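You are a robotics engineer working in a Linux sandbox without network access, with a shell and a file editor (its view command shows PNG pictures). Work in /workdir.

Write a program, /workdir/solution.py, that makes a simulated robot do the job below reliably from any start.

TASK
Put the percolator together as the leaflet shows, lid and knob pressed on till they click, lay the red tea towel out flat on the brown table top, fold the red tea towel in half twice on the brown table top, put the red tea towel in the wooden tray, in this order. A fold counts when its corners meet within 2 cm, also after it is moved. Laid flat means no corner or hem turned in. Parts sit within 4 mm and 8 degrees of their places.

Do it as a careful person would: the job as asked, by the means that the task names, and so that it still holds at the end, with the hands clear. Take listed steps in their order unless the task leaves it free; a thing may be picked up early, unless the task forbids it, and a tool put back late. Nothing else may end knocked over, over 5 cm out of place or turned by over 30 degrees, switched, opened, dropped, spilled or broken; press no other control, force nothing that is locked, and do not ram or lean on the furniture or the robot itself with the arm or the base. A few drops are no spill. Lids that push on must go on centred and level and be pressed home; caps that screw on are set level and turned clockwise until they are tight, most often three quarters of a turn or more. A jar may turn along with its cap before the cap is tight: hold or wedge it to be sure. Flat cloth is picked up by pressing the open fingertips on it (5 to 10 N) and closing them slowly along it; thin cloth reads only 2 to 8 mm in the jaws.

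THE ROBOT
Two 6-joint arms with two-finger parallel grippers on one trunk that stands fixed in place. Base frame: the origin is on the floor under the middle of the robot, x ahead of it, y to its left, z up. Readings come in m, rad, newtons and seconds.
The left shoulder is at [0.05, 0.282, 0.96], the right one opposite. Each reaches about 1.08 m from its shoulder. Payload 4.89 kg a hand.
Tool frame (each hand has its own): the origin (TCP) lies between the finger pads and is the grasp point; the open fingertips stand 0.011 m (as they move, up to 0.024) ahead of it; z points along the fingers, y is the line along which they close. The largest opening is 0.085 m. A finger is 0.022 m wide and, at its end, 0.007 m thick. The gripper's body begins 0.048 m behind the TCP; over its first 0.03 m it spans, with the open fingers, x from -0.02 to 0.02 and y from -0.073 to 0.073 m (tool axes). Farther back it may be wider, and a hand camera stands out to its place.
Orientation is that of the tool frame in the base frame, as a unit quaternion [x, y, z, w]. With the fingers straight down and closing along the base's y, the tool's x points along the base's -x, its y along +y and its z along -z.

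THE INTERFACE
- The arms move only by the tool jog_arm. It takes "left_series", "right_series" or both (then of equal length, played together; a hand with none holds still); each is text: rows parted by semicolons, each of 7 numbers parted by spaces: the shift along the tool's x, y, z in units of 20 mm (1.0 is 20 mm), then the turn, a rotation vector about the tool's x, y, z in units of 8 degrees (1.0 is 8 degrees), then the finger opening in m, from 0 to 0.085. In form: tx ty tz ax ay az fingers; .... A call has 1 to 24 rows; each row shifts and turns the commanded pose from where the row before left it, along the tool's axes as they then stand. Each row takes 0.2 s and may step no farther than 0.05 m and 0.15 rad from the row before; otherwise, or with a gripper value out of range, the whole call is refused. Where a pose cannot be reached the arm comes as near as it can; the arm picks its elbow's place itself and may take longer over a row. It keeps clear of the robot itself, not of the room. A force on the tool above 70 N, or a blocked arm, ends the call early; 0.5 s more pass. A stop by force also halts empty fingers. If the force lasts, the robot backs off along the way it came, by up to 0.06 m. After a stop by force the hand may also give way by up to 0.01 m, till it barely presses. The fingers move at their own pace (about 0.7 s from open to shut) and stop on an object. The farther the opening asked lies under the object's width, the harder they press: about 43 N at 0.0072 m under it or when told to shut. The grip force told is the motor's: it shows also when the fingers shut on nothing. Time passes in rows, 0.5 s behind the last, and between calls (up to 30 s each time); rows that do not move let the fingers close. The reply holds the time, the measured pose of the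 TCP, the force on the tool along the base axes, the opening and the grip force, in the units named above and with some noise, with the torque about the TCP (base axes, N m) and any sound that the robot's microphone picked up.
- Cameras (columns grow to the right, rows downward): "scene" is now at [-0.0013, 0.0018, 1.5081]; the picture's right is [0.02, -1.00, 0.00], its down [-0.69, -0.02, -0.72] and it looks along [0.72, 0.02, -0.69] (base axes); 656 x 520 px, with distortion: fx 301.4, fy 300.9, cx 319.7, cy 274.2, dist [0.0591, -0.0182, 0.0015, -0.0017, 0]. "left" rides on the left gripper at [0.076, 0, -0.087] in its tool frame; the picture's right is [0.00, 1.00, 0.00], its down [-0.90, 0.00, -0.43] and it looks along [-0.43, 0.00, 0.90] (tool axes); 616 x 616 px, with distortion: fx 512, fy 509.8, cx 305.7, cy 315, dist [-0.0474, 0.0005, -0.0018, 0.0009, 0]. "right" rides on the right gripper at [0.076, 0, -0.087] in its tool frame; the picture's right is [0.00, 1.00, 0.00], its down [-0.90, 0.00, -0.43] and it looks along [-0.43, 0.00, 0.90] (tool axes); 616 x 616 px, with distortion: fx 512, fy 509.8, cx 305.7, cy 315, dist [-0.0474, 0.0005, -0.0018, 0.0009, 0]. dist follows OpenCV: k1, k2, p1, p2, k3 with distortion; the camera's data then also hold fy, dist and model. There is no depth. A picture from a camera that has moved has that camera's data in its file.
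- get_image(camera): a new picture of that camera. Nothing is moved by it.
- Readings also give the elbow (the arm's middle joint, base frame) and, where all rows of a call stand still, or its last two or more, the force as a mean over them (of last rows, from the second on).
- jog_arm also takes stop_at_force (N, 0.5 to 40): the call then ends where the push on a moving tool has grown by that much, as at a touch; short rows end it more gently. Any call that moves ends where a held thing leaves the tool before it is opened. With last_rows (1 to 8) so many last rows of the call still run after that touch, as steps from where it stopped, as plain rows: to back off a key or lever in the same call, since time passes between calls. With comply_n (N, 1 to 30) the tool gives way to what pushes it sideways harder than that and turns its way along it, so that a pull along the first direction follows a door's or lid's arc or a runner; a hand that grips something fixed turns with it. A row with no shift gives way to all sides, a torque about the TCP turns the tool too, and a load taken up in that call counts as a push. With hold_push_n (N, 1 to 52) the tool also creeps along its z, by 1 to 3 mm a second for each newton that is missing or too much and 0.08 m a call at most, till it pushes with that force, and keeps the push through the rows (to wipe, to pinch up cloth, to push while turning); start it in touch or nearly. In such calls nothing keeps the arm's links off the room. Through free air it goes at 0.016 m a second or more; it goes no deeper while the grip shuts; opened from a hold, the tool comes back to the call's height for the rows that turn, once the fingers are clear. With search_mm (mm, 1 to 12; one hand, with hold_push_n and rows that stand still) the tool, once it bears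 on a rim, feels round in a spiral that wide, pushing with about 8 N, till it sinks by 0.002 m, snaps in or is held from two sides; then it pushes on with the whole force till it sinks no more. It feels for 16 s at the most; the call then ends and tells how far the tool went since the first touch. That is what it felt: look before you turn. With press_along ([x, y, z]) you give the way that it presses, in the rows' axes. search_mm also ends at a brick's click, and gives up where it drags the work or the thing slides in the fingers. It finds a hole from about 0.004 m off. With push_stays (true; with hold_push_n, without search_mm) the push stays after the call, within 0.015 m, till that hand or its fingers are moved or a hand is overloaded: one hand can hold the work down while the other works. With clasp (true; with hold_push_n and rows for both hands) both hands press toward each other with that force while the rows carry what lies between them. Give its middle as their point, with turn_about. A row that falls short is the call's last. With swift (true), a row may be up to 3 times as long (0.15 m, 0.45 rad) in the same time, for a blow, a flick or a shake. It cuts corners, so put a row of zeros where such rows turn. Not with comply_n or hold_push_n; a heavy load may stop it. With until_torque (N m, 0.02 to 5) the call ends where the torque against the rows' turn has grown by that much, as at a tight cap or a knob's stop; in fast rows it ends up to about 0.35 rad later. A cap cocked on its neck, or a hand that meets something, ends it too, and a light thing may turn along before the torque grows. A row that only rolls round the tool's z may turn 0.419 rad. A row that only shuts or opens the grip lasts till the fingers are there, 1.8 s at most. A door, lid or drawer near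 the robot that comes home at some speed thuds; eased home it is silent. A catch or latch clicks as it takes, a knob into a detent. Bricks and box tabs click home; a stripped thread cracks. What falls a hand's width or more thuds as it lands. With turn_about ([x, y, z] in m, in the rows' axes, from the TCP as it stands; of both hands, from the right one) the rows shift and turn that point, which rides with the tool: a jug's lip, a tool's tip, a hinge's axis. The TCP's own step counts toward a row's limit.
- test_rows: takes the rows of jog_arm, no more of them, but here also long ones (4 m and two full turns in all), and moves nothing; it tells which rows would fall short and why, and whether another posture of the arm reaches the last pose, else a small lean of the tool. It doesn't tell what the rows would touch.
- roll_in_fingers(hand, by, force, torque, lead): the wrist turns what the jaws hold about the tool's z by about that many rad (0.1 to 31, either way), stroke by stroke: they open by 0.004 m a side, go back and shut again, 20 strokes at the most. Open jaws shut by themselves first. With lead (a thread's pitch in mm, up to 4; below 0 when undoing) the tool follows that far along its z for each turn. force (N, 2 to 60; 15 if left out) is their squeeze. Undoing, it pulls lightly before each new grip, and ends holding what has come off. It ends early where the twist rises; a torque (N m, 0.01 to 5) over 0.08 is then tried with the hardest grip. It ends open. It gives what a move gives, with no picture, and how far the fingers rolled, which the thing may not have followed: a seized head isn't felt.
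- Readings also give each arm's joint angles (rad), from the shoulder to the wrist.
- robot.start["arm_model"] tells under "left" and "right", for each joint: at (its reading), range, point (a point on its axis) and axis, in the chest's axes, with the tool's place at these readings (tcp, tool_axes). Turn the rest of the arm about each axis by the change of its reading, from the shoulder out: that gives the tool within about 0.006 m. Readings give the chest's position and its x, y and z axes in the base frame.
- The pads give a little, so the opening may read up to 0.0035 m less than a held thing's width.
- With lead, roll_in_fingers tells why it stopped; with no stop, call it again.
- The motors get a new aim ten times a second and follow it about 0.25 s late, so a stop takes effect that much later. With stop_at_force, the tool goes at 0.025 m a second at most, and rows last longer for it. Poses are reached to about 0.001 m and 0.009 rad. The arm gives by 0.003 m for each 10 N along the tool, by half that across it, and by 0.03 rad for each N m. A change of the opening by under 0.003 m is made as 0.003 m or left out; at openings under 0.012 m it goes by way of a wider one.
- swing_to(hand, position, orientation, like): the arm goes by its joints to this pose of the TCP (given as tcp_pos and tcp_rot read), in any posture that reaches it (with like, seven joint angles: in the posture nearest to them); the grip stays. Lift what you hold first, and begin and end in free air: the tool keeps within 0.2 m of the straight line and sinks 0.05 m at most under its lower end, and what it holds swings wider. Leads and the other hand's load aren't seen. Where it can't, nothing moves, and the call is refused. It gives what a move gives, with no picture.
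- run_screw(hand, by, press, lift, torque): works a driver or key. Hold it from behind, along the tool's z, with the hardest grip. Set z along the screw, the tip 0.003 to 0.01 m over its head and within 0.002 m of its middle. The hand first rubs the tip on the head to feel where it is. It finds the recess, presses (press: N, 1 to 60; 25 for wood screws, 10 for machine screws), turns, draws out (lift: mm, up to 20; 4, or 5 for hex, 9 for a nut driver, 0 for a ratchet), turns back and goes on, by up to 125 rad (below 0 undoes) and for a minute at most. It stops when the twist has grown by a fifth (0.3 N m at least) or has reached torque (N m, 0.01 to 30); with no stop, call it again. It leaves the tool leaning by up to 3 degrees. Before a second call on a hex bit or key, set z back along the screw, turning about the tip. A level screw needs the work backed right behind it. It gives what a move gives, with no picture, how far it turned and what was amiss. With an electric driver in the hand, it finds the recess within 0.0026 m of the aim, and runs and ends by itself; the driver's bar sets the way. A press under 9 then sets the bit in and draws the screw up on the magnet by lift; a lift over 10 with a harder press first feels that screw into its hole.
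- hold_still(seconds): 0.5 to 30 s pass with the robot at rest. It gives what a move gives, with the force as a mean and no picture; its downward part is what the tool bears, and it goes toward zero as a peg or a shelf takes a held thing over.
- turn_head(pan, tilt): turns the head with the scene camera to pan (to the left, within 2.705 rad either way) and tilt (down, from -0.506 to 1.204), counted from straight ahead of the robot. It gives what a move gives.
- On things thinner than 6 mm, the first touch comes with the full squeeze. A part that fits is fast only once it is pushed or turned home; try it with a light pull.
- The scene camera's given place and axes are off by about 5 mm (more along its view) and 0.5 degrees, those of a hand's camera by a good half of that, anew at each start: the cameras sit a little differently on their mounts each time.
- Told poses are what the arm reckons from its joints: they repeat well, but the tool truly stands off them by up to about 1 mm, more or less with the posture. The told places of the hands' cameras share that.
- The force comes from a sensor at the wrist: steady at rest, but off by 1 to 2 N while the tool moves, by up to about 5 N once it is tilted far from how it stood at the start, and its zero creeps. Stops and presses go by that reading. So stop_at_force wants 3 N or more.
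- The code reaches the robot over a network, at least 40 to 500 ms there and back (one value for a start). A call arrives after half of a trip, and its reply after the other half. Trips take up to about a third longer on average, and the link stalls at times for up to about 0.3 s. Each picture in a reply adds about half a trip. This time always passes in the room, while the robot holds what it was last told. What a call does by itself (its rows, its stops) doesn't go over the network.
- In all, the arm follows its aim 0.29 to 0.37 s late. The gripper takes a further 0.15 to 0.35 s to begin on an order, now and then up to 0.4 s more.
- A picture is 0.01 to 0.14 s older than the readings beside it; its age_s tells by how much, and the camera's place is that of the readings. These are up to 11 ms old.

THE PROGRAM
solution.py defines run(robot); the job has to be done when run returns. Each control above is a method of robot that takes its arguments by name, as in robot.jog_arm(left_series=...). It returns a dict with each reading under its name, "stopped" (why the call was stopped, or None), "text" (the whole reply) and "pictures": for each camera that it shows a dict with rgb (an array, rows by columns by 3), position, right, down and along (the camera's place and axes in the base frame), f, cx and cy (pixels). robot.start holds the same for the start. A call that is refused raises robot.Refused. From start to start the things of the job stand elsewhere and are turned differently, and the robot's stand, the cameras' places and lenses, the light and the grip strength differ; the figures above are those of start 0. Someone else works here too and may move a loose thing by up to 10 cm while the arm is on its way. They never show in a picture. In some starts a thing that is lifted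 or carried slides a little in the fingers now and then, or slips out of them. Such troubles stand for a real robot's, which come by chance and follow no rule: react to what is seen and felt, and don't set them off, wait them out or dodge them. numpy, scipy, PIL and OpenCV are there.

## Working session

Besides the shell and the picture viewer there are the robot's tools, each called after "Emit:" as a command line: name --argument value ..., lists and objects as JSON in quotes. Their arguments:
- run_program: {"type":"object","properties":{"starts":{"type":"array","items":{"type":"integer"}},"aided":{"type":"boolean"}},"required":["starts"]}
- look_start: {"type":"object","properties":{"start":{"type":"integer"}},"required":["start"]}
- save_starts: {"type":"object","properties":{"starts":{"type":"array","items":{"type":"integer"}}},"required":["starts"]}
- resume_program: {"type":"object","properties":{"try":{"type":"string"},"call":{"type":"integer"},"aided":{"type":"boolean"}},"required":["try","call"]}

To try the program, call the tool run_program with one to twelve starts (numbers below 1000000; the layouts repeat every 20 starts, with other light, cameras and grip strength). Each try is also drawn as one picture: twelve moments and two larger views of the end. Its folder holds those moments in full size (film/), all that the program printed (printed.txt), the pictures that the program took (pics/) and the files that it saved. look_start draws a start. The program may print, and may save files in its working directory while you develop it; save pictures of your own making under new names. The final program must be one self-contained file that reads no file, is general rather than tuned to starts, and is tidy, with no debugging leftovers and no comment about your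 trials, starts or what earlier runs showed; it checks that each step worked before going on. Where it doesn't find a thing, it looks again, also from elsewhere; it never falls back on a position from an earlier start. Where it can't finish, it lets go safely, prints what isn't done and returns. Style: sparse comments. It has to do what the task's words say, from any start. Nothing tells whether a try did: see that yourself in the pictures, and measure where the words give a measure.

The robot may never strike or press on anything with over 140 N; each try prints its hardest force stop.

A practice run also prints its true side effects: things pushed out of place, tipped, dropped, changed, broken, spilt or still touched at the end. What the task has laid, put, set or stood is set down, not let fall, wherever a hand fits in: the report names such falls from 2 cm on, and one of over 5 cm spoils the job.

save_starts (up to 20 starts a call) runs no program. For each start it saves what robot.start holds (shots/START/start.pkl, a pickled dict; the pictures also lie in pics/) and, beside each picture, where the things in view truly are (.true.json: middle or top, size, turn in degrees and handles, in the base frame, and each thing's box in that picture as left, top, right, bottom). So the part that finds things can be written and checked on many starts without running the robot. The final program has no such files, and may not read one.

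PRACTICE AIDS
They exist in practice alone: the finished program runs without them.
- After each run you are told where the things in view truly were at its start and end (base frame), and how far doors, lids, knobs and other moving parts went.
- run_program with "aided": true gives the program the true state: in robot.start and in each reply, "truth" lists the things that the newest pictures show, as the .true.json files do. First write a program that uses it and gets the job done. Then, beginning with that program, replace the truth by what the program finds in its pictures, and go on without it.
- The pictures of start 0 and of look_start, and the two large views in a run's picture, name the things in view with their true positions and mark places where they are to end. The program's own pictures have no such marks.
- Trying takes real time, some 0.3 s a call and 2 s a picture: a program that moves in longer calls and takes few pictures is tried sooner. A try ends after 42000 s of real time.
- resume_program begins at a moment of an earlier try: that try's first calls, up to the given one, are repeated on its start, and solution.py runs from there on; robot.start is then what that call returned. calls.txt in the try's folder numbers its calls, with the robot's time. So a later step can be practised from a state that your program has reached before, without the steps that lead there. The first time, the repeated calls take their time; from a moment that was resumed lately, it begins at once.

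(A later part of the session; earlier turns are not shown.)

```bash
cd /workdir && ls && wc -l src/*.py dev/*.py && cat src/h_job.py
```

```text
dev
fake.py
last.sh
lg.sh
lib.py
mk.sh
mont.py
pics
pics.py
res.py
runs
shots
solution.py
src
src_old5
start0
t1.py
t10.py
t11.py
t12.py
t13.py
t2.py
t3.py
t4.py
t5.py
t6.py
t7.py
t8.py
t9.py
tp.py
truthlib.py
v
vis.py
    95 src/a_geo.py
   131 src/b_eye.py
    94 src/c_parts.py
   131 src/d_rig.py
   290 src/e_pot.py
   227 src/f_cloth.py
   225 src/g_towel.py
   244 src/h_job.py
    66 dev/base.py
    97 dev/cv.py
    35 dev/dbg.py
    16 dev/e1.py
    18 dev/e2.py
    43 dev/e3.py
    26 dev/e4.py
    64 dev/e5.py
    17 dev/e6.py
    63 dev/fit.py
    25 dev/kin.py
     4 dev/r1.py
     7 dev/r2.py
     8 dev/x1.py
    65 dev/x2.py
    77 dev/x3.py
     9 dev/x4.py
   136 dev/x5.py
   111 dev/xlib.py
  2324 total


# Spreading, folding and putting away the towel

AWAY, BACK, LEFT = X[:2], -X[:2], Y[:2]


class Towel(ClothHands):
    def __init__(self, rig, posts):
        super().__init__(rig, posts)
        self.hem_side, self.doubted = {}, []

    def at_corner(self, hand, tip, other):
        """A pinch across that hem of the corner which runs most nearly toward the other place."""
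        for hem in sorted(tip.edges, key=lambda edge: edge @ (tip.at - other)):
            inward = left_of(hem) * np.sign(left_of(hem) @ (tip.edges[0] + tip.edges[1]))
            along = 0.02 + 0.04 / np.tan(np.radians(np.clip(tip.angle, 45, 90)))
            pinch = self.aim(hand, tip.at + along * hem + (INSET + SPAN) * inward, SPAN / 2 * inward, (-hem, hem))
            if pinch:
                self.hem_side[hand] = np.sign(pinch.R[:2, 0] @ hem)
                return pinch

    def worth(self, tip):
        return tip.score - 0.5 * sum(norm(tip.at - place) < 0.06 for place in self.doubted)

    def take(self, pinches, sight):
        if not self.pinch(pinches, sight, 10):
            self.doubted += [p.spot - 2 * p.sweep for hand, p in pinches.items() if hand not in self.holders]
            self.let_go([hand for hand in pinches if len(pinches) == 2 or hand not in self.holders])
            raise Again("the pinch took nothing")

    def trail(self):
        """Hangs the towel from one hand and draws it down to that hand's side, so that the farthest corner trails."""
        hand = self.holders[0]
        lo, hi = self.room(0.85)
        first, last = (max(lo, -0.25), min(hi - 0.01, 0.2))[::hand.side]
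        self.fly({})
        rise, top = (hand.leaning(at(xy, height), tool()) for xy, height in (((0.78, (hand.pos[1] + first) / 2), 0.34), ((0.76, first), 0.49)))
        self.carry({hand: [(hand.pos + UP * 0.06,), rise, top]})
        self.rig.wait()
        SCENE("hung", [hand])
        self.carry({hand: [hand.leaning(at((0.765, first + 0.12 * (last - first)), 0.42), tool()),
                           (at((0.75, last - 0.04 * hand.side), 0.08), tool()), (at((0.745, last), 0.045),)]}, speed=0.15)
        self.centre, self.doubted = np.array([0.77, (first + last) / 2]), []

    def drag(self, sight):
        """Takes the heap where it lies thick and hangs it out."""
        depth = cv2.distanceTransform(sight.mask.astype(np.uint8), cv2.DIST_L2, 3)
        spots = on_plan(np.argwhere(depth > min(0.6 * depth.max(), 28))[::60, ::-1])
        for spot in sorted(spots, key=lambda p: 0.2 * sum(norm(p - q) < 0.04 for q in self.doubted) - norm(p - sight.centre)):
            for hand in sorted(self.hands, key=lambda h: -h.side * spot[1]):
                p = self.aim(hand, spot, np.zeros(2), [-toward(hand.bearing(spot))], 0.06)
                if p:
                    self.doubted.append(spot)
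                    self.fly({hand: (on_tips(spot, p.R, 0.07, p.span), p.R, p.span)})
                    hand.feel(on_tips(spot, p.R, 0, p.span), force=6)
                    hand.grip(0)
                    SHOT("heap", [hand])
                    if hand.width > 0.0006:
                        self.holders = [hand]
                        self.trail()
                    return self.let_go([hand])
        raise Trouble("the towel is out of reach")

    def hang_wide(self, x, way, run, height, lean):
        """Hangs the towel taut between the hands; gives the ends and the tools' axes for its lay, and its span."""
        lo, hi = self.room()
        middle, gap = min(max(0, lo + 0.2), hi - 0.2), min(norm(self.rig.left.pos - self.rig.right.pos) - 0.01, 0.32)
        upright = {hand: facing((0, -hand.side * self.hem_side[hand])) for hand in self.hands}
        self.hang({hand: np.array([x, middle + hand.side * gap / 2]) for hand in self.hands}, upright, way, run, height, lean)
        gap = self.stretch()
        self.centre = np.array([0.77, middle])
        return {hand: np.array([x, middle + hand.side * min(gap, 0.4) / 2]) for hand in self.hands}, upright, gap

    def lay_away(self):
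        """Lays the towel away from the robot, so that the free corners come to lie near it."""
        ends, upright, gap = self.hang_wide(0.88, AWAY, 0.225, 0.29, 0)
        if gap < 0.25:
            self.let_go(self.holders[:1])
            return self.trail()
        for hand, end in ends.items():
            R = trailing(upright[hand], AWAY, -20)
            while abs(end[1]) > 0.1 and clearance(on_tips(end, R, 0.02), R, 0.035, self.obstacles()) < 0.012:
                end[1] -= 0.005 * hand.side
        self.sweep(ends, upright, AWAY, [(0.215, 0.23, 15), (0.045, 0.05, 0), (0, 0.02, -20)])
        patch = on_plan_box((0.69, ends[self.rig.right][1] + 0.01), (0.82, ends[self.rig.left][1] - 0.01))
        covered = cloth_mask(*plan_of(self.rig.scene()))[0][patch].mean()
        log("covered", covered)
        self.doubted = [end + AWAY * 0.03 for end in ends.values()]
        self.let_go(self.holders[:2 if covered > 0.92 else 1], AWAY)

    def lay_flat(self):
        ends, upright, _ = self.hang_wide(0.7, BACK, 0.24, 0.26, 30)
        self.sweep(ends, upright, BACK, [(0.22, 0.225, 30), (0.03, 0.045, 0), (0, 0.028, -20)])
        self.sweep(ends, upright, BACK, [(0, 0.004, -20)], 0.05)
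        self.stroke_off(ends, upright, BACK)
        self.doubted = [end + BACK * 0.05 for end in ends.values()]

    def take_pair(self, sight):
        """Takes two corners and lays the towel anew; False if no such pair shows."""
        options = []
        for a in sight.tips:
            for b in sight.tips:
                line = a.at - b.at
                if line[1] > 0.6 * norm(line) and 0.3 < norm(line) < 0.5:
                    hem = min(max(-edge @ unit(line) for edge in a.edges), max(edge @ unit(line) for edge in b.edges)) > 0.9
                    least = min(self.worth(a), self.worth(b)) + 0.5 * hem
                    near_hem = hem and cross(line, sight.centre - b.at) < -0.09 * norm(line)
                    options += [(least + 0.2 * near_hem, a, b, near_hem)] * int(least > 0.1)
        for _, a, b, near_hem in sorted(options, key=lambda o: -o[0]):
            pinches = {hand: self.at_corner(hand, tip, other.at) for hand, tip, other in zip(self.hands, (a, b), (b, a))}
            if all(pinches.values()):
                log("== pair", a.at, b.at, near_hem)
                self.take(pinches, sight)
                self.lay_flat() if near_hem else self.lay_away()
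                return True
        return False

    def take_first(self, sight):
        for tip in sorted(sight.tips, key=self.worth, reverse=True):
            for hand in sorted(self.hands, key=lambda h: -h.side * tip.at[1]):
                pinch = self.worth(tip) > -0.1 and self.at_corner(hand, tip, tip.at - Y[:2] * hand.side)
                if pinch:
                    log("== first", tip.at)
                    self.take({hand: pinch}, sight)
                    self.trail()
                    return True
        return False

    def take_second(self, sight):
        """Takes a corner with the free hand, if it can the one at the other end of the long hem."""
        hand, held = self.free[0], self.holders[0].pos[:2]
        tips = [tip for tip in sight.tips if (tip.at - held)[1] * hand.side > 0.2]
        farthest = max([norm(tip.at - held) for tip in tips if tip.score > -0.6] + [norm(place - held) for place in self.doubted], default=0)

        def worth(tip):
            return self.worth(tip) + 0.4 * (0.28 < norm(tip.at - held) < farthest - 0.025) - 0.4 * (norm(tip.at - held) < 0.27)

        for tip in sorted(tips, key=worth, reverse=True):
            pinch = worth(tip) > -0.6 and self.at_corner(hand, tip, held)
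            if pinch:
                log("== second", tip.at, norm(tip.at - held), farthest)
                self.take({hand: pinch}, sight)
                self.lay_away()
                return True
        return False

    def recover(self):
        """Brings the towel down if a hand holds it in the air."""
        if len(self.holders) == 2:
            self.let_go(self.holders[:1])
        if self.holders and self.holders[0].pos[2] > TABLE + 0.07:
            self.trail()

    def spread(self):
        """Takes the towel by one corner after another till it lies flat; gives what shows of it then."""
        for _ in range(16):
            try:
                self.recover()
                sight = self.survey()
                if self.holders:
                    if not self.take_second(sight):
                        self.let_go(self.holders)
                elif lies_flat(sight):
                    return sight
                elif not (self.take_pair(sight) or self.take_first(sight)):
                    self.drag(sight)
            except Again as why:
                log("AGAIN", why)
        raise Trouble("the towel does not lie flat")

    def fold_lengthwise(self, sight):
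        """Lifts the towel by its middle line and lays the two halves down together."""
        shape, (right, left) = oblong(sight.mask), ends_of(sight.mask, 0.026)
        along = unit(left - right)
        pinches = {hand: self.aim(hand, spot, np.zeros(2), (-along * hand.side, along * hand.side)) for hand, spot in zip(self.hands, (left, right))}
        if not all(pinches.values()):
            raise Again("the hems are out of reach")
        if not self.pinch(pinches, sight):
            self.let_go(self.hands)
            raise Again("the pinch took nothing")
        middle, drop = min(0.03, self.room(0.84)[1] - 0.02 - shape.length / 2), shape.width / 2 - SPAN / 2
        gap = norm(self.rig.left.pos - self.rig.right.pos)
        ends = {hand: np.array([0.655, middle + hand.side * gap / 2]) for hand in self.hands}
        upright = {hand: facing((0, hand.R[1, 0])) for hand in self.hands}
        self.hang(ends, upright, BACK, drop + 0.045, drop + 0.035, 25)
        self.sweep(ends, upright, BACK, [(drop + 0.035, drop + 0.005, 25), (0.06, 0.03, 25), (0, 0.007, 15)], 0.1)
        self.let_go(self.hands, BACK, 0.02)
        self.centre = np.array([0.71, middle])

    def fold_across(self, sight):
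        """Hangs the strip by its left end, lays its lower half down and brings the upper half back over it."""
        hand, (right, left) = self.rig.left, ends_of(sight.mask, 0)
        pinch = self.scoop(hand, left, unit(right - left), 2)
        if not self.pinch({hand: pinch}, sight, 15) or hand.width < 0.0026:
            self.let_go([hand])
            raise Again("the pinch did not take both layers")
        tail, half, drop, upright = np.array([0.73, 0.09]), norm(left - right) / 2, norm(left - right) - FLAP, {hand: tool()}
        ends = {hand: tail - LEFT * (half + 0.06)}
        self.hang(ends, upright, -LEFT, half + 0.13, drop + 0.03, 15)
        self.sweep(ends, upright, -LEFT, [(half + 0.11, drop + 0.005, 20), (half + 0.05, drop - 0.025, 25), (0, 0.1, 30)])
        SCENE("half", [hand])
        self.sweep({hand: tail}, upright, LEFT, [(half, 0.125, 0), (0.125, 0.11, -15)], 0.1)
        tail, way = see_tail(hand.look(), hand.pos[1] + 0.07)
        SCENE("back", [hand])
        ends, upright = {hand: tail - way * (FLAP - 0.006)}, {hand: facing(left_of(way))}
        self.sweep(ends, upright, way, [(0.03, 0.06, -10), (0.006, 0.028, -5), (0, 0.008, 0)], 0.07)
        self.let_go([hand], way, 0.05)
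        self.centre = tail - way * half / 2
        self.pat(hand, tail, way, 0.0)

    def pat(self, hand, hem, way, floor):
        """Presses down the hump that a pinch has left behind this hem."""
        SHOT("unpatted", [hand])
        R = facing(way * np.sign(way @ [-1, 1]))
        for width, back in ((0.03, 0.022), (OPEN, 0.02)):
            hand.move((on_tips(hem - way * back, R, floor + 0.04, width), R, width))
            hand.feel(on_tips(hem - way * (back - 0.006), R, floor, width), force=6)
            hand.shift(UP * 0.035)
            SHOT("patted", [hand])

    def stow(self, sight):
        """Takes the folded towel by the end where its corners meet and lays it in the tray."""
        hand, shape, (right, left) = self.rig.left, oblong(sight.mask), ends_of(sight.mask, FLAP)
        inward = unit(right - left)
        pinch = self.scoop(hand, left - inward * FLAP, inward, 4)
        if not self.pinch({hand: pinch}, sight, 15) or hand.width < 0.004:
            self.let_go([hand])
            raise Again("the pinch did not take all layers")
        way, drop = -self.tray.along * np.sign(self.tray.along[0]), shape.length - FLAP
        ends = {hand: self.tray.centre + way * (shape.length / 2 - FLAP)}
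        upright = {hand: facing(left_of(way) * np.sign(cross(-inward, pinch.R[:2, 0])))}
        self.hang(ends, upright, way, drop, drop + 0.06, 20)
        self.sweep(ends, upright, way, [(drop, drop + 0.01, 20), (0.4 * drop, 0.6 * drop, 20), (0.015, 0.045, 5), (0, 0.016, -10)], 0.08)
        self.let_go([hand], way, 0.045)
        self.pat(hand, ends[hand] + way * (FLAP - 0.006), way, 0.004)
        self.fly({hand: (at((min(self.tray.centre[0] - 0.1, 0.76), self.tray.centre[1]), 0.36), tool(0, 8), OPEN)})
        SHOT("end", [hand])

    def run(self):
        self.find_tray()
        self.fold_lengthwise(self.spread())
        self.fold_across(self.survey())
        self.stow(self.survey())
```

```bash
cd /workdir && cat src/g_towel.py
```

```text
# Handling cloth

FRONT = 0.61
SPAN, INSET, FLAP = 0.044, 0.013, 0.045
# spot: where the jaws shut; sweep: how far they travel to it while they shut; R: the tool's axes; span: the opening before;
# rise: how much higher the inner finger stands than the outer one, which travels
Pinch = namedtuple("Pinch", "spot sweep R span rise")


    """The towel has to be looked at anew."""


def flat3(xy):
    return np.r_[xy[:2], 0.0]


def facing(camera_side, lean=0.0):
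    """Fingers down with the camera toward this side, leaning by lean away from it."""
    return tool(heading(-np.asarray(camera_side)), lean)


def on_tips(xy, R, height, width=0.0):
    """The TCP's place for the fingertips at this place and height over the table."""
    return at(xy - R[:2, 2] * tip_ahead(width), height + tip_drop(R, width))


def trailing(R, way, degrees):
    """The tool tipped so that its fingertips lag behind on this way."""
    return turn(flat3(left_of(way)), degrees) @ R


def shutting(pinch, share, height):
    """The tool's pose when this share of the pinch is made."""
    tilt = np.arcsin(np.clip(pinch.rise / (pinch.span * (1 - share) + 0.01), -0.35, 0.35))
    R = trailing(pinch.R, -pinch.sweep, np.degrees(tilt))
    return on_tips(pinch.spot - pinch.sweep * (1 - share), R, height, pinch.span * (1 - share)), R


class ClothHands:
    def __init__(self, rig, posts):
        self.rig, self.hands, self.posts = rig, (rig.left, rig.right), posts
        self.tray, self.centre, self.holders = None, np.array([0.88, 0.1]), []

    @property
    def free(self):
        return [hand for hand in self.hands if hand not in self.holders]

    def fly(self, goals):
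        """Takes the free hands to their poses from above; one that has none gets out of the way."""
        routes = {}
        for hand in self.free:
            pos, R, width = goals.get(hand) or (at((0.6, 0.45 * hand.side), 0.36), tool(), OPEN)
            height = 0.22 if min(pos[1], hand.pos[1]) < self.posts[0][1] + 0.2 else 0.12
            routes[hand] = [hand.leaning(at(hand.pos, max(hand.pos[2] - TABLE, height)), hand.R),
                            (*hand.leaning(at(pos, max(pos[2] - TABLE, height)), R), width), (pos, R)]
        if routes and not self.rig.glide(routes):
            for hand in self.free:
                hand.move((hand.pos + [-0.02, 0.08 * hand.side, 0.05],), hand.leaning(at((0.62, 0.4 * hand.side), 0.3), tool()))
            raise Again("the way was blocked")

    def overlook(self, centre):
        x = np.clip(centre[0] - 0.075, 0.66, 0.72)
        R = tool(0, np.clip(np.degrees(np.arctan((centre[0] - 0.075 - x) / 0.47)), 0, 25))
        y = np.clip(centre[1], -0.15, 0.25)
        self.fly({hand: (*hand.leaning(at((x, y + 0.13 * hand.side), 0.38), R), OPEN) for hand in self.free})
        return [hand.look() for hand in self.free]

    def survey(self):
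        for retry in (self.centre, (0.78, 0.0), (0.95, 0.1), (0.85, 0.35), (0.8, -0.2)):
            sight = see_towel(self.overlook(retry))
            if sight and not sight.whole and not self.holders:
                sight = see_towel(self.overlook(sight.centre))
            if sight:
                self.centre = sight.centre
                log("sight", sight.whole, sight.centre, [(t.at.round(3).tolist(), round(t.angle), round(t.score, 2)) for t in sight.tips], TRUTH("red tea towel"))
                return sight
        raise Trouble("the towel was not found")

    def find_tray(self):
        guess = see_tray(self.rig.scene()) or self.tray
        for x, y in ([guess.centre] if guess else []) + [(0.87, 0.42), (0.87, 0.62), (0.87, 0.25)]:
            self.fly({self.rig.left: (at((min(x - 0.1, 0.76), y), 0.36), tool(0, 8), OPEN)})
            self.tray = see_tray(self.rig.left.look())
            if self.tray:
                return
        raise Trouble("the tray was not found")

    def rim(self):
        corners = corners_of(self.tray)
        return np.vstack([np.linspace(a, b, 30) for a, b in zip(corners, np.roll(corners, 1, 0))])

    def room(self, depth=1.0):
        """The span of y in which the hands are clear of the percolator and of the tray, up to this x."""
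        rim = self.rim()
        return self.posts[0][1] + 0.16, min(rim[rim[:, 0] < depth, 1].min(initial=1) - 0.03, 0.3)

    def obstacles(self):
        return self.posts + [(*p, 0.002, 0.03) for p in self.rim()]

    def fits(self, hand, pinch):
        posts = self.obstacles() + [(*pinch.spot, 5, -0.006)]
        first, last = shutting(pinch, 0, 0), shutting(pinch, 1, 0)
        return (min(pinch.spot[0], (pinch.spot - 2 * pinch.sweep)[0]) > FRONT + 0.008
                and min(clearance(*first, pinch.span, posts), clearance(*last, 0, posts)) > 0.003
                and hand.reaches((first[0] + UP * 0.1, first[1]), first, last))

    def aim(self, hand, spot, sweep, sides, span=SPAN, rise=0.0):
        """A pinch there that the hand can make, with its camera toward one of these sides."""
        options = (Pinch(spot, sweep, facing(side, lean), span, rise) for lean in (0, 10, -10, 20, -20, 30, -30) for side in sides)
        return next((pinch for pinch in options if self.fits(hand, pinch)), None)

    def scoop(self, hand, hem, inward, layers):
        """A pinch that takes all the layers: the outer finger pushes their hems along the table toward the inner one."""
        side = left_of(inward) * -np.sign(left_of(inward)[0])
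        pinch = self.aim(hand, hem + FLAP * inward, 0.026 * inward, [side, -side], 0.052, 0.001 * layers)
        if pinch is None:
            raise Again("the hem is out of reach")
        return pinch

    def level(self, pinches):
        """Rocks the open jaws on the cloth, to feel how much higher it lies under the inner finger."""
        def rock(rises):
            rows = {}
            for hand, p in pinches.items():
                pos, R = shutting(p._replace(rise=rises[hand]), 0, 0)
                spin = Rot.from_matrix(hand.R.T @ R).as_rotvec()
                rows[hand] = [(hand.pos + flat3(pos - hand.pos) * s, hand.R @ Rot.from_rotvec(spin * s).as_matrix(), p.span)
                              for s in np.minimum(np.arange(1, 10) / 3, 1)]
            self.rig.play(rows, hold_push_n=7)
            return {hand: hand.pos[2] + 0.0001 * hand.force[2] - tip_drop(hand.R, p.span) for hand, p in pinches.items()}

        outer, inner = rock({hand: 0.006 + p.rise for hand, p in pinches.items()}), rock(dict.fromkeys(pinches, -0.005))
        rises = {hand: np.clip(inner[hand] - outer[hand], -0.005, 0.006 + p.rise) for hand, p in pinches.items()}
        log("level", [round(r * 1000, 1) for r in rises.values()], [round((z - TABLE) * 1000, 1) for z in outer.values()])
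        rock(rises)
        return {hand: p._replace(rise=rises[hand]) for hand, p in pinches.items()}

    def pinch(self, pinches, sight, push=7):
        """Pinches the cloth up, where it still lies as it was seen; True if each of these hands holds it."""
        self.fly({hand: (*shutting(p, 0, 0.07), p.span) for hand, p in pinches.items()})
        if any(has_moved(sight, hand.look(), p.spot) for hand, p in pinches.items()):
            raise Again("the towel was moved")
        self.rig.glide({hand: [shutting(p, 0, 0.006)] for hand, p in pinches.items()}, speed=0.07)
        SHOT("over", pinches)
        if any(p.sweep.any() for p in pinches.values()):
            pinches = self.level(pinches)
        # The fingers follow their orders two rows later than the arm does.
        shares = np.r_[[0] * 8, np.linspace(0, 1, 10)[1:], 1, 1, 1]
        rows = {hand: [] for hand in pinches}
        for hand, p in pinches.items():
            for made, asked in zip(shares, shares[2:]):
                pos, R = shutting(p, made, -0.002 * made)
                rows[hand].append((pos + UP * (hand.pos - shutting(p, 0, 0)[0])[2], R, p.span * (1 - asked)))
        self.rig.play(rows, hold_push_n=push)
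        SHOT("shut", pinches)
        self.rig.glide({hand: [(hand.pos + UP * (0.006 + 0.0005 * push), None, 0)] for hand in pinches}, speed=0.05)
        SHOT("lifted", pinches)
        self.holders += [hand for hand in pinches if hand.width > 0.0006]
        return all(hand in self.holders for hand in pinches)

    def carry(self, routes, **options):
        """Moves the hands that hold the towel, and makes sure that they still do."""
        arrived = self.rig.glide(routes, **options)
        held = [hand for hand in self.holders if hand.width > 0.0006]
        if held != self.holders:
            self.holders = held
            raise Again("the towel slipped")
        return arrived

    def hang(self, ends, upright, way, run, height, lean):
        """Lifts the towel and takes it to where a lay along this way begins."""
        routes = {}
        for hand, end in ends.items():
            R = trailing(upright[hand], way, lean)
            routes[hand] = [(hand.pos + UP * 0.04,), hand.leaning(at((hand.pos[:2] + end - way * run) / 2, height + 0.03), R),
                            hand.leaning(on_tips(end - way * run, R, height), R)]
        if not self.carry(routes, speed=0.15):
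            raise Again("the way was blocked")
        self.rig.wait()
        SCENE("hung", ends)

    def stretch(self):
        """Draws the hands apart till the cloth is taut; gives their distance."""
        left, right = self.hands
        spare = (0.45 - norm(left.pos - right.pos)) / 2
        self.carry({hand: [(hand.pos + Y * hand.side * spare,)] for hand in self.hands}, speed=0.01, ease=0, stop_at_force=4)
        log("taut", norm(left.pos - right.pos), left.force, right.force)
        return norm(left.pos - right.pos)

    def sweep(self, ends, upright, way, steps, speed=0.12):
        """Leads the hands along the way to their ends; a step is (distance before the end, height, lean)."""
        def pose(hand, back, height, lean):
            R = trailing(upright[hand], way, lean)
            return on_tips(ends[hand] - way * back, R, height), R

        if not self.carry({hand: [pose(hand, *step) for step in steps] for hand in ends}, speed=speed):
            raise Again("the way was blocked")

    def let_go(self, hands, side=None, width=0.035):
        """Opens the jaws, toward this side alone if one is given, and draws the hands back."""
        if hands:
            SHOT("down", hands)
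            aside = {hand: 0 * UP if side is None else hand.R[:, 1] * np.sign(hand.R[:2, 1] @ side) * width / 2 for hand in hands}
            self.rig.play({hand: [(hand.pos + aside[hand] * s, hand.R, width * s) for s in (0.25, 0.5, 0.75, 1, 1, 1)] for hand in hands})
            self.holders = [hand for hand in self.holders if hand not in hands]
            SHOT("opened", hands)
            self.rig.glide({hand: [(hand.pos - 0.055 * hand.R[:, 2],)] for hand in hands}, speed=0.07)

    def stroke_off(self, ends, upright, way):
        """Lets go of a hem with the outer fingers pressed on it, and strokes it out along the way."""
        steps = [(0, -20, 0)] * 3 + [(0.001 * i, lean, 0) for i, lean in enumerate((-13, -6, 0, 6, 12), 1)]
        steps += [(0.005 + FLAP * s, 12, SPAN * min(1, 2 * s)) for s in np.linspace(0, 1, 13)[1:]]
        rows = {hand: [] for hand in ends}
        for hand, end in ends.items():
            for on, lean, width in steps:
                R = trailing(upright[hand], way, lean)
                rows[hand].append((on_tips(end + way * (on - width / 2) + Y[:2] * hand.side * 0.06 * on, R, 0.004, width), R, width))
        SHOT("down", ends)
        self.holders = []
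        self.rig.play(rows, hold_push_n=4)
        SHOT("smoothed", ends)
        self.rig.glide({hand: [(hand.pos + UP * 0.04,)] for hand in ends}, speed=0.06)
```

```bash
cd /workdir && cat src/f_cloth.py
```

```text
# Seeing the towel and the tray

PLAN_AT, PLAN_SIZE = np.array([0.56, -0.55]), (660, 1350)
TRAY = 0.29, 0.22
Tip = namedtuple("Tip", "at edges angle score")
Sight = namedtuple("Sight", "mask seen whole centre tips views")
Oblong = namedtuple("Oblong", "centre along length width")


def on_plan(pixels):
    return np.asarray(pixels, float)[..., ::-1] * 0.001 + PLAN_AT


def on_plan_box(lo, hi):
    return tuple(slice(*np.clip((np.array([a, b]) - origin) * 1000, 0, None).astype(int)) for a, b, origin in zip(lo, hi, PLAN_AT))


def plan_of(view, height=0.0):
    """The picture as seen from straight above, a pixel to the millimetre, and where it shows anything."""
    rows, columns = np.mgrid[0:PLAN_SIZE[0]:5, 0:PLAN_SIZE[1]:5] + 2
    uv = view.project(np.dstack([on_plan(np.dstack([columns, rows])), np.full(rows.shape, TABLE + height)]))
    uv = cv2.resize(uv.astype(np.float32), PLAN_SIZE[::-1])
    return cv2.remap(view.rgb, uv, None, cv2.INTER_LINEAR), cv2.remap(view.mask, uv, None, cv2.INTER_NEAREST) > 0


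def disk(radius):
    return cv2.getStructuringElement(cv2.MORPH_ELLIPSE, (2 * radius + 1, 2 * radius + 1))


def opened(mask, radius):
    return cv2.morphologyEx(mask.astype(np.uint8), cv2.MORPH_OPEN, disk(radius))


def contour(mask):
    return max(cv2.findContours(mask.astype(np.uint8), cv2.RETR_EXTERNAL, cv2.CHAIN_APPROX_NONE)[0], key=cv2.contourArea)


def filled(mask):
    return cv2.drawContours(np.zeros(mask.shape, np.uint8), [contour(mask)], 0, 1, -1) > 0


def against_wood(rgb, seen):
    """Redness, yellowness and lightness over those of the table top, and where that shows."""
    layers = np.array(chroma(rgb))
    wood = seen & (layers[1] - 0.3 * layers[0] > np.percentile((layers[1] - 0.3 * layers[0])[seen], 50))
    for _ in range(3):
        red, yellow, light = layers - np.median(layers[:, wood][:, ::7], 1)[:, None, None]
        wood = seen & (np.abs(yellow - 0.3 * red) < 0.12) & (np.abs(red) < 0.17)
    return red, yellow, light, wood


def cloth_mask(rgb, seen):
    """The towel's red checks, and the pale stripes and hems beside them."""
    red, yellow, light, wood = against_wood(rgb, seen)
    hue = yellow - 0.3 * red
    checks = opened(seen & (red > 0.2) & (hue < -0.15) & (light > -0.6), 2)
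    if checks.sum() < 600:
        return np.zeros_like(seen), red
    near = cv2.distanceTransform(1 - checks, cv2.DIST_L2, 3) < 28
    weight = np.where(near, 0.05, 1).astype(np.float32) * wood

    def spread(image):
        return cv2.resize(cv2.GaussianBlur(cv2.resize(image, None, fx=0.125, fy=0.125, interpolation=cv2.INTER_AREA), (0, 0), 4), PLAN_SIZE[::-1])

    cut = 0.55 * np.median(hue[checks > 0]) + 0.45 * spread(hue * weight) / (spread(weight) + 1e-6)
    mask = opened(seen & near & (hue < cut) & (red > -0.62) & ((light > -0.25) | (red > -0.1)), 1)
    count, labels = cv2.connectedComponents(cv2.morphologyEx(mask, cv2.MORPH_CLOSE, disk(2)))
    votes = np.bincount(labels[checks > 0], minlength=count)[1:]
    return (filled(labels == votes.argmax() + 1) if count > 1 else np.zeros_like(seen)), red


def outline(mask):
    """Points a millimetre apart round the mask, in pixels."""
    c = ndi.gaussian_filter1d(contour(mask)[:, 0].astype(float), 1.2, axis=0, mode="wrap")
    c = np.vstack([c, c[:1]])
    t = np.r_[0, np.cumsum(norm(np.diff(c, axis=0)))]
    return np.stack([np.interp(np.arange(0, t[-1]), t, c[:, i]) for i in (0, 1)], 1)


def find_tips(mask, seen, redness):
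    """The outline's sharp points, scored by how much they look like a corner of the weave."""
    c = outline(mask)
    before, after = unit(c - np.roll(c, 12, 0)), unit(np.roll(c, -12, 0) - c)
    bend = np.degrees(np.arctan2(np.sign(cross(c, np.roll(c, -1, 0)).sum()) * cross(before, after), (before * after).sum(1)))
    slope = cv2.Sobel(redness, cv2.CV_32F, 1, 0, ksize=5) + 1j * cv2.Sobel(redness, cv2.CV_32F, 0, 1, ksize=5)
    inner = np.argwhere(cv2.erode(mask.astype(np.uint8), disk(4)))
    room = cv2.distanceTransform(seen.astype(np.uint8), cv2.DIST_L2, 3)
    tips = []
    for i in np.flatnonzero((bend > 40) & (bend == ndi.maximum_filter1d(bend, 21, mode="wrap"))):
        sides = [c[(i + way * np.arange(5, 30)) % len(c)] for way in (1, -1)]
        middles = [side.mean(0) for side in sides]
        fits = [np.linalg.svd(side - middle, full_matrices=False) for side, middle in zip(sides, middles)]
        edges = [vt[0] * np.sign(vt[0] @ (middle - c[i])) for (_, _, vt), middle in zip(fits, middles)]
        angle = np.degrees(np.arccos(np.clip(edges[0] @ edges[1], -1, 1)))
        if not 15 < angle < 140 or room[int(c[i, 1]), int(c[i, 0])] < 8:
            continue
        point = middles[0] + edges[0] * cross(middles[1] - middles[0], edges[1]) / cross(*edges)
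        blunt, wavy = norm(point - c[i]), max(s[1] for _, s, _ in fits) / 5
        g = slope[tuple(inner[norm(inner - c[i, ::-1]) < 48].T)]
        weave = (np.abs(g) ** 2 * np.exp(4j * np.angle(g))).sum() / ((np.abs(g) ** 2).sum() + 1e-9)
        square = min((weave * np.exp(-4j * np.arctan2(e[1], e[0]))).real for e in edges)
        score = square - abs(angle - 90) / 40 - max(0, wavy - 0.3) / 2 - max(0, blunt - 2.5) / 8
        tips.append(Tip(on_plan(point if blunt < 6 else c[i]), [e[::-1] for e in edges], angle, score))
    return sorted(tips, key=lambda tip: -tip.score)


def see_towel(views):
    """What these views together show of the towel, or None."""
    mask, seen, redness = np.ones(PLAN_SIZE, bool), np.zeros(PLAN_SIZE, bool), np.zeros(PLAN_SIZE, np.float32)
    for view in views:
        rgb, shown = plan_of(view)
        cloth, red = cloth_mask(rgb, shown)
        mask &= cloth | ~shown
        seen |= shown
        redness[shown] = red[shown]
    mask = opened(mask & seen, 1)
    if mask.sum() < 1000:
        return None
    mask = filled(mask)
    whole = not (cv2.dilate(mask.astype(np.uint8), disk(3)) & ~seen).any()
    return Sight(mask, seen, whole, on_plan(np.argwhere(mask).mean(0)[::-1]), find_tips(mask, seen, redness), views)


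def oblong(mask):
    a, b, c, _ = on_plan(cv2.boxPoints(cv2.minAreaRect(contour(mask))))
    long, short = sorted((b - a, c - b), key=norm, reverse=True)
    return Oblong((a + c) / 2, unit(long), norm(long), norm(short))


def corners_of(shape, margin=0.0):
    along, across = shape.along * (shape.length / 2 + margin), left_of(shape.along) * (shape.width / 2 + margin)
    return shape.centre + np.array([along + across, along - across, -along - across, across - along])


def has_moved(sight, view, spot):
    """Whether the towel's outline round this spot is no longer where it was seen."""
    rgb, shown = plan_of(view)
    near = on_plan_box(spot - 0.07, spot + 0.07)
    red, yellow, _ = chroma(rgb[near])
    was, both = sight.mask[near].astype(np.uint8), (shown & sight.seen)[near]
    hue = cv2.blur(yellow - 0.3 * red, (5, 5))
    inside, outside = hue[both & (cv2.erode(was, disk(12)) > 0)], hue[both & (cv2.dilate(was, disk(12)) == 0)]
    if min(len(inside), len(outside)) < 300:
        return False
    cut = (np.percentile(inside, 30) + np.percentile(outside, 70)) / 2
    wrong = max((inside > cut).mean(), (outside < cut).mean())
    log("moved?", round(wrong, 2), round(np.median(inside), 2), round(np.median(outside), 2), len(inside), len(outside))
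    return False


def ends_of(mask, inset):
    """The middles of a towel's right and left ends, so far in from their hems."""
    shape = oblong(mask)
    along = shape.along * np.sign(shape.along[1])
    points = on_plan(np.argwhere(mask)[:, ::-1]) - shape.centre
    u, v = points @ along, points @ left_of(along)
    middle = u[np.abs(v) < 0.025]
    ends = [middle.mean() + side * (len(middle) * 1e-6 / 0.05 / 2 - inset) for side in (-1, 1)]
    return [shape.centre + along * end + left_of(along) * v[np.abs(u - end) < 0.015].mean() for end in ends]


def see_tail(view, beyond):
    """The middle of the strip's left hem, which lies beyond this y, and the way that the strip runs to it; or None."""
    points = on_plan(np.argwhere(cloth_mask(*plan_of(view, 0.003))[0])[:, ::-1])
    points = points[points[:, 1] > beyond]
    if len(points) < 1500:
        return None
    end = points[points[:, 1] > points[:, 1].max() - 0.035]
    xs = end[:, 0].mean() + np.linspace(-0.045, 0.045, 19)
    slope, y = np.polyfit(xs - xs.mean(), [end[np.abs(end[:, 0] - x) < 0.002, 1].max(initial=beyond) for x in xs], 1)
    way = unit([-slope, 1])
    band = points[np.abs((points - [xs.mean(), y]) @ way + 0.015) < 0.01] @ left_of(way)
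    tail = way * (way @ [xs.mean(), y]) + left_of(way) * band.mean()
    log("tail", tail, heading(way), np.ptp(band))
    return tail, way


def hem_heights(sight):
    """How high the cloth lies just inside its near and far hems, from the two views."""
    heights, costs = np.arange(-0.004, 0.022, 0.001), []
    depth = cv2.distanceTransform(sight.mask.astype(np.uint8), cv2.DIST_L2, 3)
    strips = [np.argwhere((np.abs(depth - inset) < 3) & (np.abs(np.arange(PLAN_SIZE[1]) * 0.001 + PLAN_AT[1] - sight.centre[1]) < 0.1))
              for inset in (9, 80)]
    points = [on_plan(strip[:, ::-1]) for strip in strips]
    groups = [points[0][points[0][:, 0] < sight.centre[0]], points[0][points[0][:, 0] > sight.centre[0]], points[1]]
    reds = [chroma(view.rgb)[0] for view in sight.views]
    for group in groups:
        places = np.stack([np.c_[group, np.full(len(group), TABLE + h)] for h in heights])
        a, b = (sample(red, view.project(places)) for red, view in zip(reds, sight.views))
        costs.append((a - b).var(1))
    return heights[np.argmin(costs, 1)]


def lies_flat(sight):
    shape = oblong(sight.mask)
    fill = sight.mask.sum() * 1e-6 / shape.length / shape.width
    if not (sight.whole and shape.length > 0.335 and shape.width > 0.23 and fill > 0.88 and sight.tips):
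        log("flat? no", shape, fill)
        return False
    tips = [min(sight.tips, key=lambda tip: norm(tip.at - corner)) for corner in corners_of(shape)]
    corners = np.array([tip.at for tip in tips])
    sides = norm(corners - np.roll(corners, 1, 0))
    log("flat?", shape, fill, sides, norm(corners - corners_of(shape)), [round(t.angle) for t in tips], hem_heights(sight))
    return (fill > 0.925 and norm(corners - corners_of(shape)).max() < 0.025 and np.abs(sides[:2] - sides[2:]).max() < 0.018
            and max(abs(tip.angle - 90) for tip in tips) < 22)


def see_tray(view):
    """The place where a tray's outline best covers the pale wood in the picture, or None."""
    rgb, seen = plan_of(view, 0.02)
    red, yellow, light, _ = against_wood(rgb, seen)
    pale = np.clip((light - 0.2) * 8, -1, 1) * seen
    pale = cv2.resize(np.where((yellow - 0.3 * red > -0.14) & (red < 0.05), pale, np.minimum(pale, 0)).astype(np.float32),
                      None, fx=1 / 3, fy=1 / 3, interpolation=cv2.INTER_AREA)
    offsets = (np.dstack(np.mgrid[-70:71, -70:71])) * 0.003
    best, tray = 0.3, None
    for along in toward(np.arange(-90, 90, 3)):
        outside = np.maximum(np.abs(offsets @ along) - TRAY[0] / 2, np.abs(offsets @ left_of(along)) - TRAY[1] / 2)
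        rim = np.where(np.abs(outside) < 0.025, -np.sign(outside), 0.2 * (outside < 0)).astype(np.float32)
        score = cv2.filter2D(pale, -1, rim / np.abs(rim).sum(), borderType=cv2.BORDER_CONSTANT)
        _, top, _, pixel = cv2.minMaxLoc(score)
        if top > best:
            best, tray = top, Oblong(on_plan(np.array(pixel) * 3 + 1), along, *TRAY)
    log("tray", tray, best)
    return tray
```

```bash
cd /workdir && cat src/d_rig.py src/a_geo.py
```

```text
# Moving the robot

class Rig:
    def __init__(self, robot):
        self.robot, self.reply, self.snaps = robot, robot.start, 0
        self.left, self.right = Hand(self, "left"), Hand(self, "right")

    def play(self, paths, **options):
        """Sends rows of (place, axes, opening) for one hand or both; True if nothing stopped them."""
        last = {hand: (hand.pos, hand.R) for hand in paths}
        count = len(next(iter(paths.values())))
        size = int(np.ceil(count / np.ceil(count / 24)))
        for first in range(0, count, size):
            series = {}
            for hand, path in paths.items():
                rows = []
                for pos, R, hand.asked in path[first:first + size]:
                    pos0, R0 = last[hand]
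                    spin = Rot.from_matrix(R0.T @ R).as_rotvec(degrees=True)
                    rows.append(" ".join("%.5f" % v for v in (*(R0.T @ (pos - pos0) / 0.02), *(spin / 8), hand.asked)))
                    last[hand] = pos, R
                series[hand.name + "_series"] = "; ".join(rows)
            self.reply = self.robot.jog_arm(**series, **options)
            self.snaps += "snap" in self.reply["text"]
            if self.reply["stopped"] or "out of reach" in self.reply["text"]:
                return False
        return True

    def glide(self, routes, speed=0.22, ease=0.4, **options):
        """Leads the hands together through their waypoints (place, axes, opening); what is None or left out stays."""
        knots = {}
        for hand, route in routes.items():
            knots[hand] = [(hand.pos, hand.R, hand.asked)]
            for stop in route:
                knots[hand].append(tuple(old if new is None else new for old, new in zip(knots[hand][-1], (*stop, None, None))))
        poses = {hand: np.array([np.r_[pos, hand.angles(pos, R)] for pos, R, _ in k]) for hand, k in knots.items()}
        steps = np.diff(list(poses.values()), axis=1)
        legs = np.maximum(norm(steps[..., :3]) / speed, (norm(steps[..., 3:6]) + np.abs(steps[..., 6])) / 40).max(0) + 1e-3
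        count = int(np.ceil((legs.sum() + ease) / 0.2))
        pace = np.minimum(1, np.minimum(np.arange(count) + 0.5, count - 0.5 - np.arange(count)) * 0.2 / max(ease, 1e-3))
        pace = pace if pace.sum() * 0.2 >= legs.sum() else np.ones(count)
        along = np.interp(np.cumsum(pace) / pace.sum() * legs.sum(), np.r_[0, np.cumsum(legs)], np.arange(len(legs) + 1))
        paths = {hand: [] for hand in routes}
        for hand, k in poses.items():
            for s in along:
                i = min(int(s), len(legs) - 1)
                x = k[i] + (k[i + 1] - k[i]) * (s - i)
                paths[hand].append((x[:3], Rot.from_rotvec(x[3:6], degrees=True).as_matrix() @ tool(x[6]), knots[hand][i + 1][2]))
        return self.play(paths, **options)

    def wait(self, seconds=0.5):
        self.reply = self.robot.hold_still(seconds=seconds)

    def scene(self):
        return View(self.robot.get_image(camera="scene")["pictures"]["scene"])


class Hand:
    def __init__(self, rig, name):
        self.rig, self.name, self.asked = rig, name, OPEN
        self.side = 1 if name == "left" else -1
        self.chain = Chain(rig.reply["arm_model"][name], np.array(rig.reply["chest position"]))
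        self.seat = camera_seat(rig.reply["pictures"][name])

    def reading(self, key):
        return np.array(self.rig.reply[self.name + "_" + key], float)

    pos = property(lambda self: self.reading("tcp_pos"))
    R = property(lambda self: Rot.from_quat(self.reading("tcp_rot")).as_matrix())
    width = property(lambda self: float(self.reading("width")))
    force = property(lambda self: self.reading("contact_force"))

    def look(self):
        picture = self.rig.robot.get_image(camera=self.name)["pictures"][self.name]
        if self.seat is None and self.width > OPEN - 0.001:
            self.seat = camera_seat(picture)
        return hand_view(picture, self.seat or (MOUNT_AT, MOUNT), self.width)

    def bearing(self, xy):
        return heading(np.asarray(xy[:2]) - self.chain.point[0, :2])

    def angles(self, pos, R):
        """The axes as a tilt (rotation vector) after a yaw, in degrees; the yaw is counted the way the wrist gets there."""
        tilt = Rot.align_vectors([R[:, 2]], [-UP])[0]
        middle = self.bearing(pos) + 10 * self.side
        return np.r_[tilt.as_rotvec(degrees=True), middle + (heading(tilt.inv().apply(-R[:, 0])) - middle + 180) % 360 - 180]

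    def reaches(self, *poses):
        q = self.reading("joint angles")[self.chain.used]
        for pos, R in poses:
            roll = self.side * (self.angles(pos, R)[3] - self.bearing(pos)) - 10
            q = self.chain.solve(pos, R, np.r_[q[:5], np.radians(roll)])
            if q is None or abs(roll) > 155:
                return False
        return True

    def leaning(self, pos, R):
        """The pose, with the fingers tipped away from the shoulder as far as the reach asks."""
        axis = np.r_[-left_of(toward(self.bearing(pos))), 0]
        tipped = [turn(axis, lean) @ R for lean in range(0, 50, 8)]
        return pos, next((T for T in tipped if self.reaches((pos, T))), tipped[-1])

    def move(self, *route, **options):
        return self.rig.glide({self: route}, **options)

    def shift(self, by, **options):
        return self.move((self.pos + by,), **options)

    def settle(self, pos, R):
        self.move((pos, R), speed=0.12)
        if norm(self.pos - pos) > 0.0012:
            self.move((pos, R), speed=0.12, ease=0.2)

    def feel(self, pos, speed=0.025, force=4):
        """Goes straight toward pos; True if it got there without a touch."""
        return self.move((pos,), speed=speed, ease=0, stop_at_force=force)

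    def bear(self, force):
        """Rises or sinks a little, till the wrist reads this upward force; True if it does."""
        for _ in range(3):
            extra = self.force[2] - force
            if abs(extra) < 1.2:
                break
            self.shift(UP * 0.00055 * extra, speed=0.03, ease=0.2)
        return abs(self.force[2] - force) < 1.5

    def grip(self, width):
        self.rig.play({self: [(self.pos, self.R, width)]})
        return self.width
"""Puts the percolator together, then spreads the tea towel, folds it twice and lays it in the tray."""
from collections import namedtuple

import cv2
import numpy as np
from scipy import ndimage as ndi
from scipy.spatial.transform import Rotation as Rot

TABLE = 0.74
X, Y, UP = np.eye(3)
DOWN = np.diag([-1.0, 1.0, -1.0])
OPEN = 0.085


class Trouble(Exception):
    pass


def norm(v):
    return np.linalg.norm(v, axis=-1)


def unit(v):
    v = np.asarray(v, float)
    return v / (norm(v)[..., None] + 1e-12)


def cross(a, b):
    return a[..., 0] * b[..., 1] - a[..., 1] * b[..., 0]


def left_of(v):
    return np.stack([-v[..., 1], v[..., 0]], -1)


def heading(v):
    return np.degrees(np.arctan2(v[1], v[0]))


def toward(degrees):
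    a = np.radians(degrees)
    return np.stack([np.cos(a), np.sin(a)], -1)


def at(xy, height=0.0):
    return np.array([xy[0], xy[1], TABLE + height])


def turn(axis, degrees):
    return Rot.from_rotvec(np.radians(degrees) * unit(axis)).as_matrix()


def tool(yaw=0.0, lean=0.0, roll=0.0):
    """Fingers down, tipped by lean toward the heading yaw, and rolled about their own line."""
    return turn(UP, yaw) @ turn(Y, -lean) @ turn(UP, roll) @ DOWN


def tip_ahead(width):
    return np.sqrt(0.0575 ** 2 - (width / 2 - 0.0055) ** 2) - 0.033


def tip_drop(R, width):
    """How far the lowest point of the rounded fingertips lies under the TCP."""
    return -R[2, 2] * (tip_ahead(width) - 0.004) + 0.004 + 0.007 * abs(R[2, 0]) + (width / 2 + 0.006) * abs(R[2, 1])


class Chain:
    """An arm's kinematics."""

    def __init__(self, model, chest):
        self.used = [i for i, a in enumerate(model["axis"]) if np.any(a)]
        self.zero, self.range, point, axis = (np.array(model[k], float)[self.used] for k in ("at", "range", "point", "axis"))
        self.point, self.axis = point + chest, unit(axis)
        self.tcp = np.array(model["tcp"]) + chest
        self.axes = Rot.from_matrix(np.array(model["tool_axes"]).T).as_matrix()

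    def forward(self, q):
        R, t, points, axes = np.eye(3), np.zeros(3), [], []
        for T, p, a in zip(Rot.from_rotvec(self.axis * (q - self.zero)[:, None]).as_matrix(), self.point, self.axis):
            points.append(R @ p + t)
            axes.append(R @ a)
            t, R = t + R @ (p - T @ p), R @ T
        return R @ self.tcp + t, R @ self.axes, np.array(points), np.array(axes)

    def solve(self, pos, R, q):
        """Joint angles near q for the pose, or None where it is out of reach or close to a singular posture."""
        for _ in range(25):
            p0, R0, points, axes = self.forward(q)
            miss = np.r_[pos - p0, 0.3 * Rot.from_matrix(R @ R0.T).as_rotvec()]
            J = np.vstack([np.cross(axes, p0 - points).T, 0.3 * axes.T])
            if norm(miss) < 5e-4:
                return q if abs(q[2]) > 0.3 and abs(np.sin(q[4])) > 0.3 else None
            step = np.linalg.solve(J.T @ J + 1e-4 * np.eye(len(q)), J.T @ miss)
            q = np.clip(q + step * min(1, 0.4 / np.abs(step).max()), self.range[:, 0] + 0.06, self.range[:, 1] - 0.06)
        return None
```

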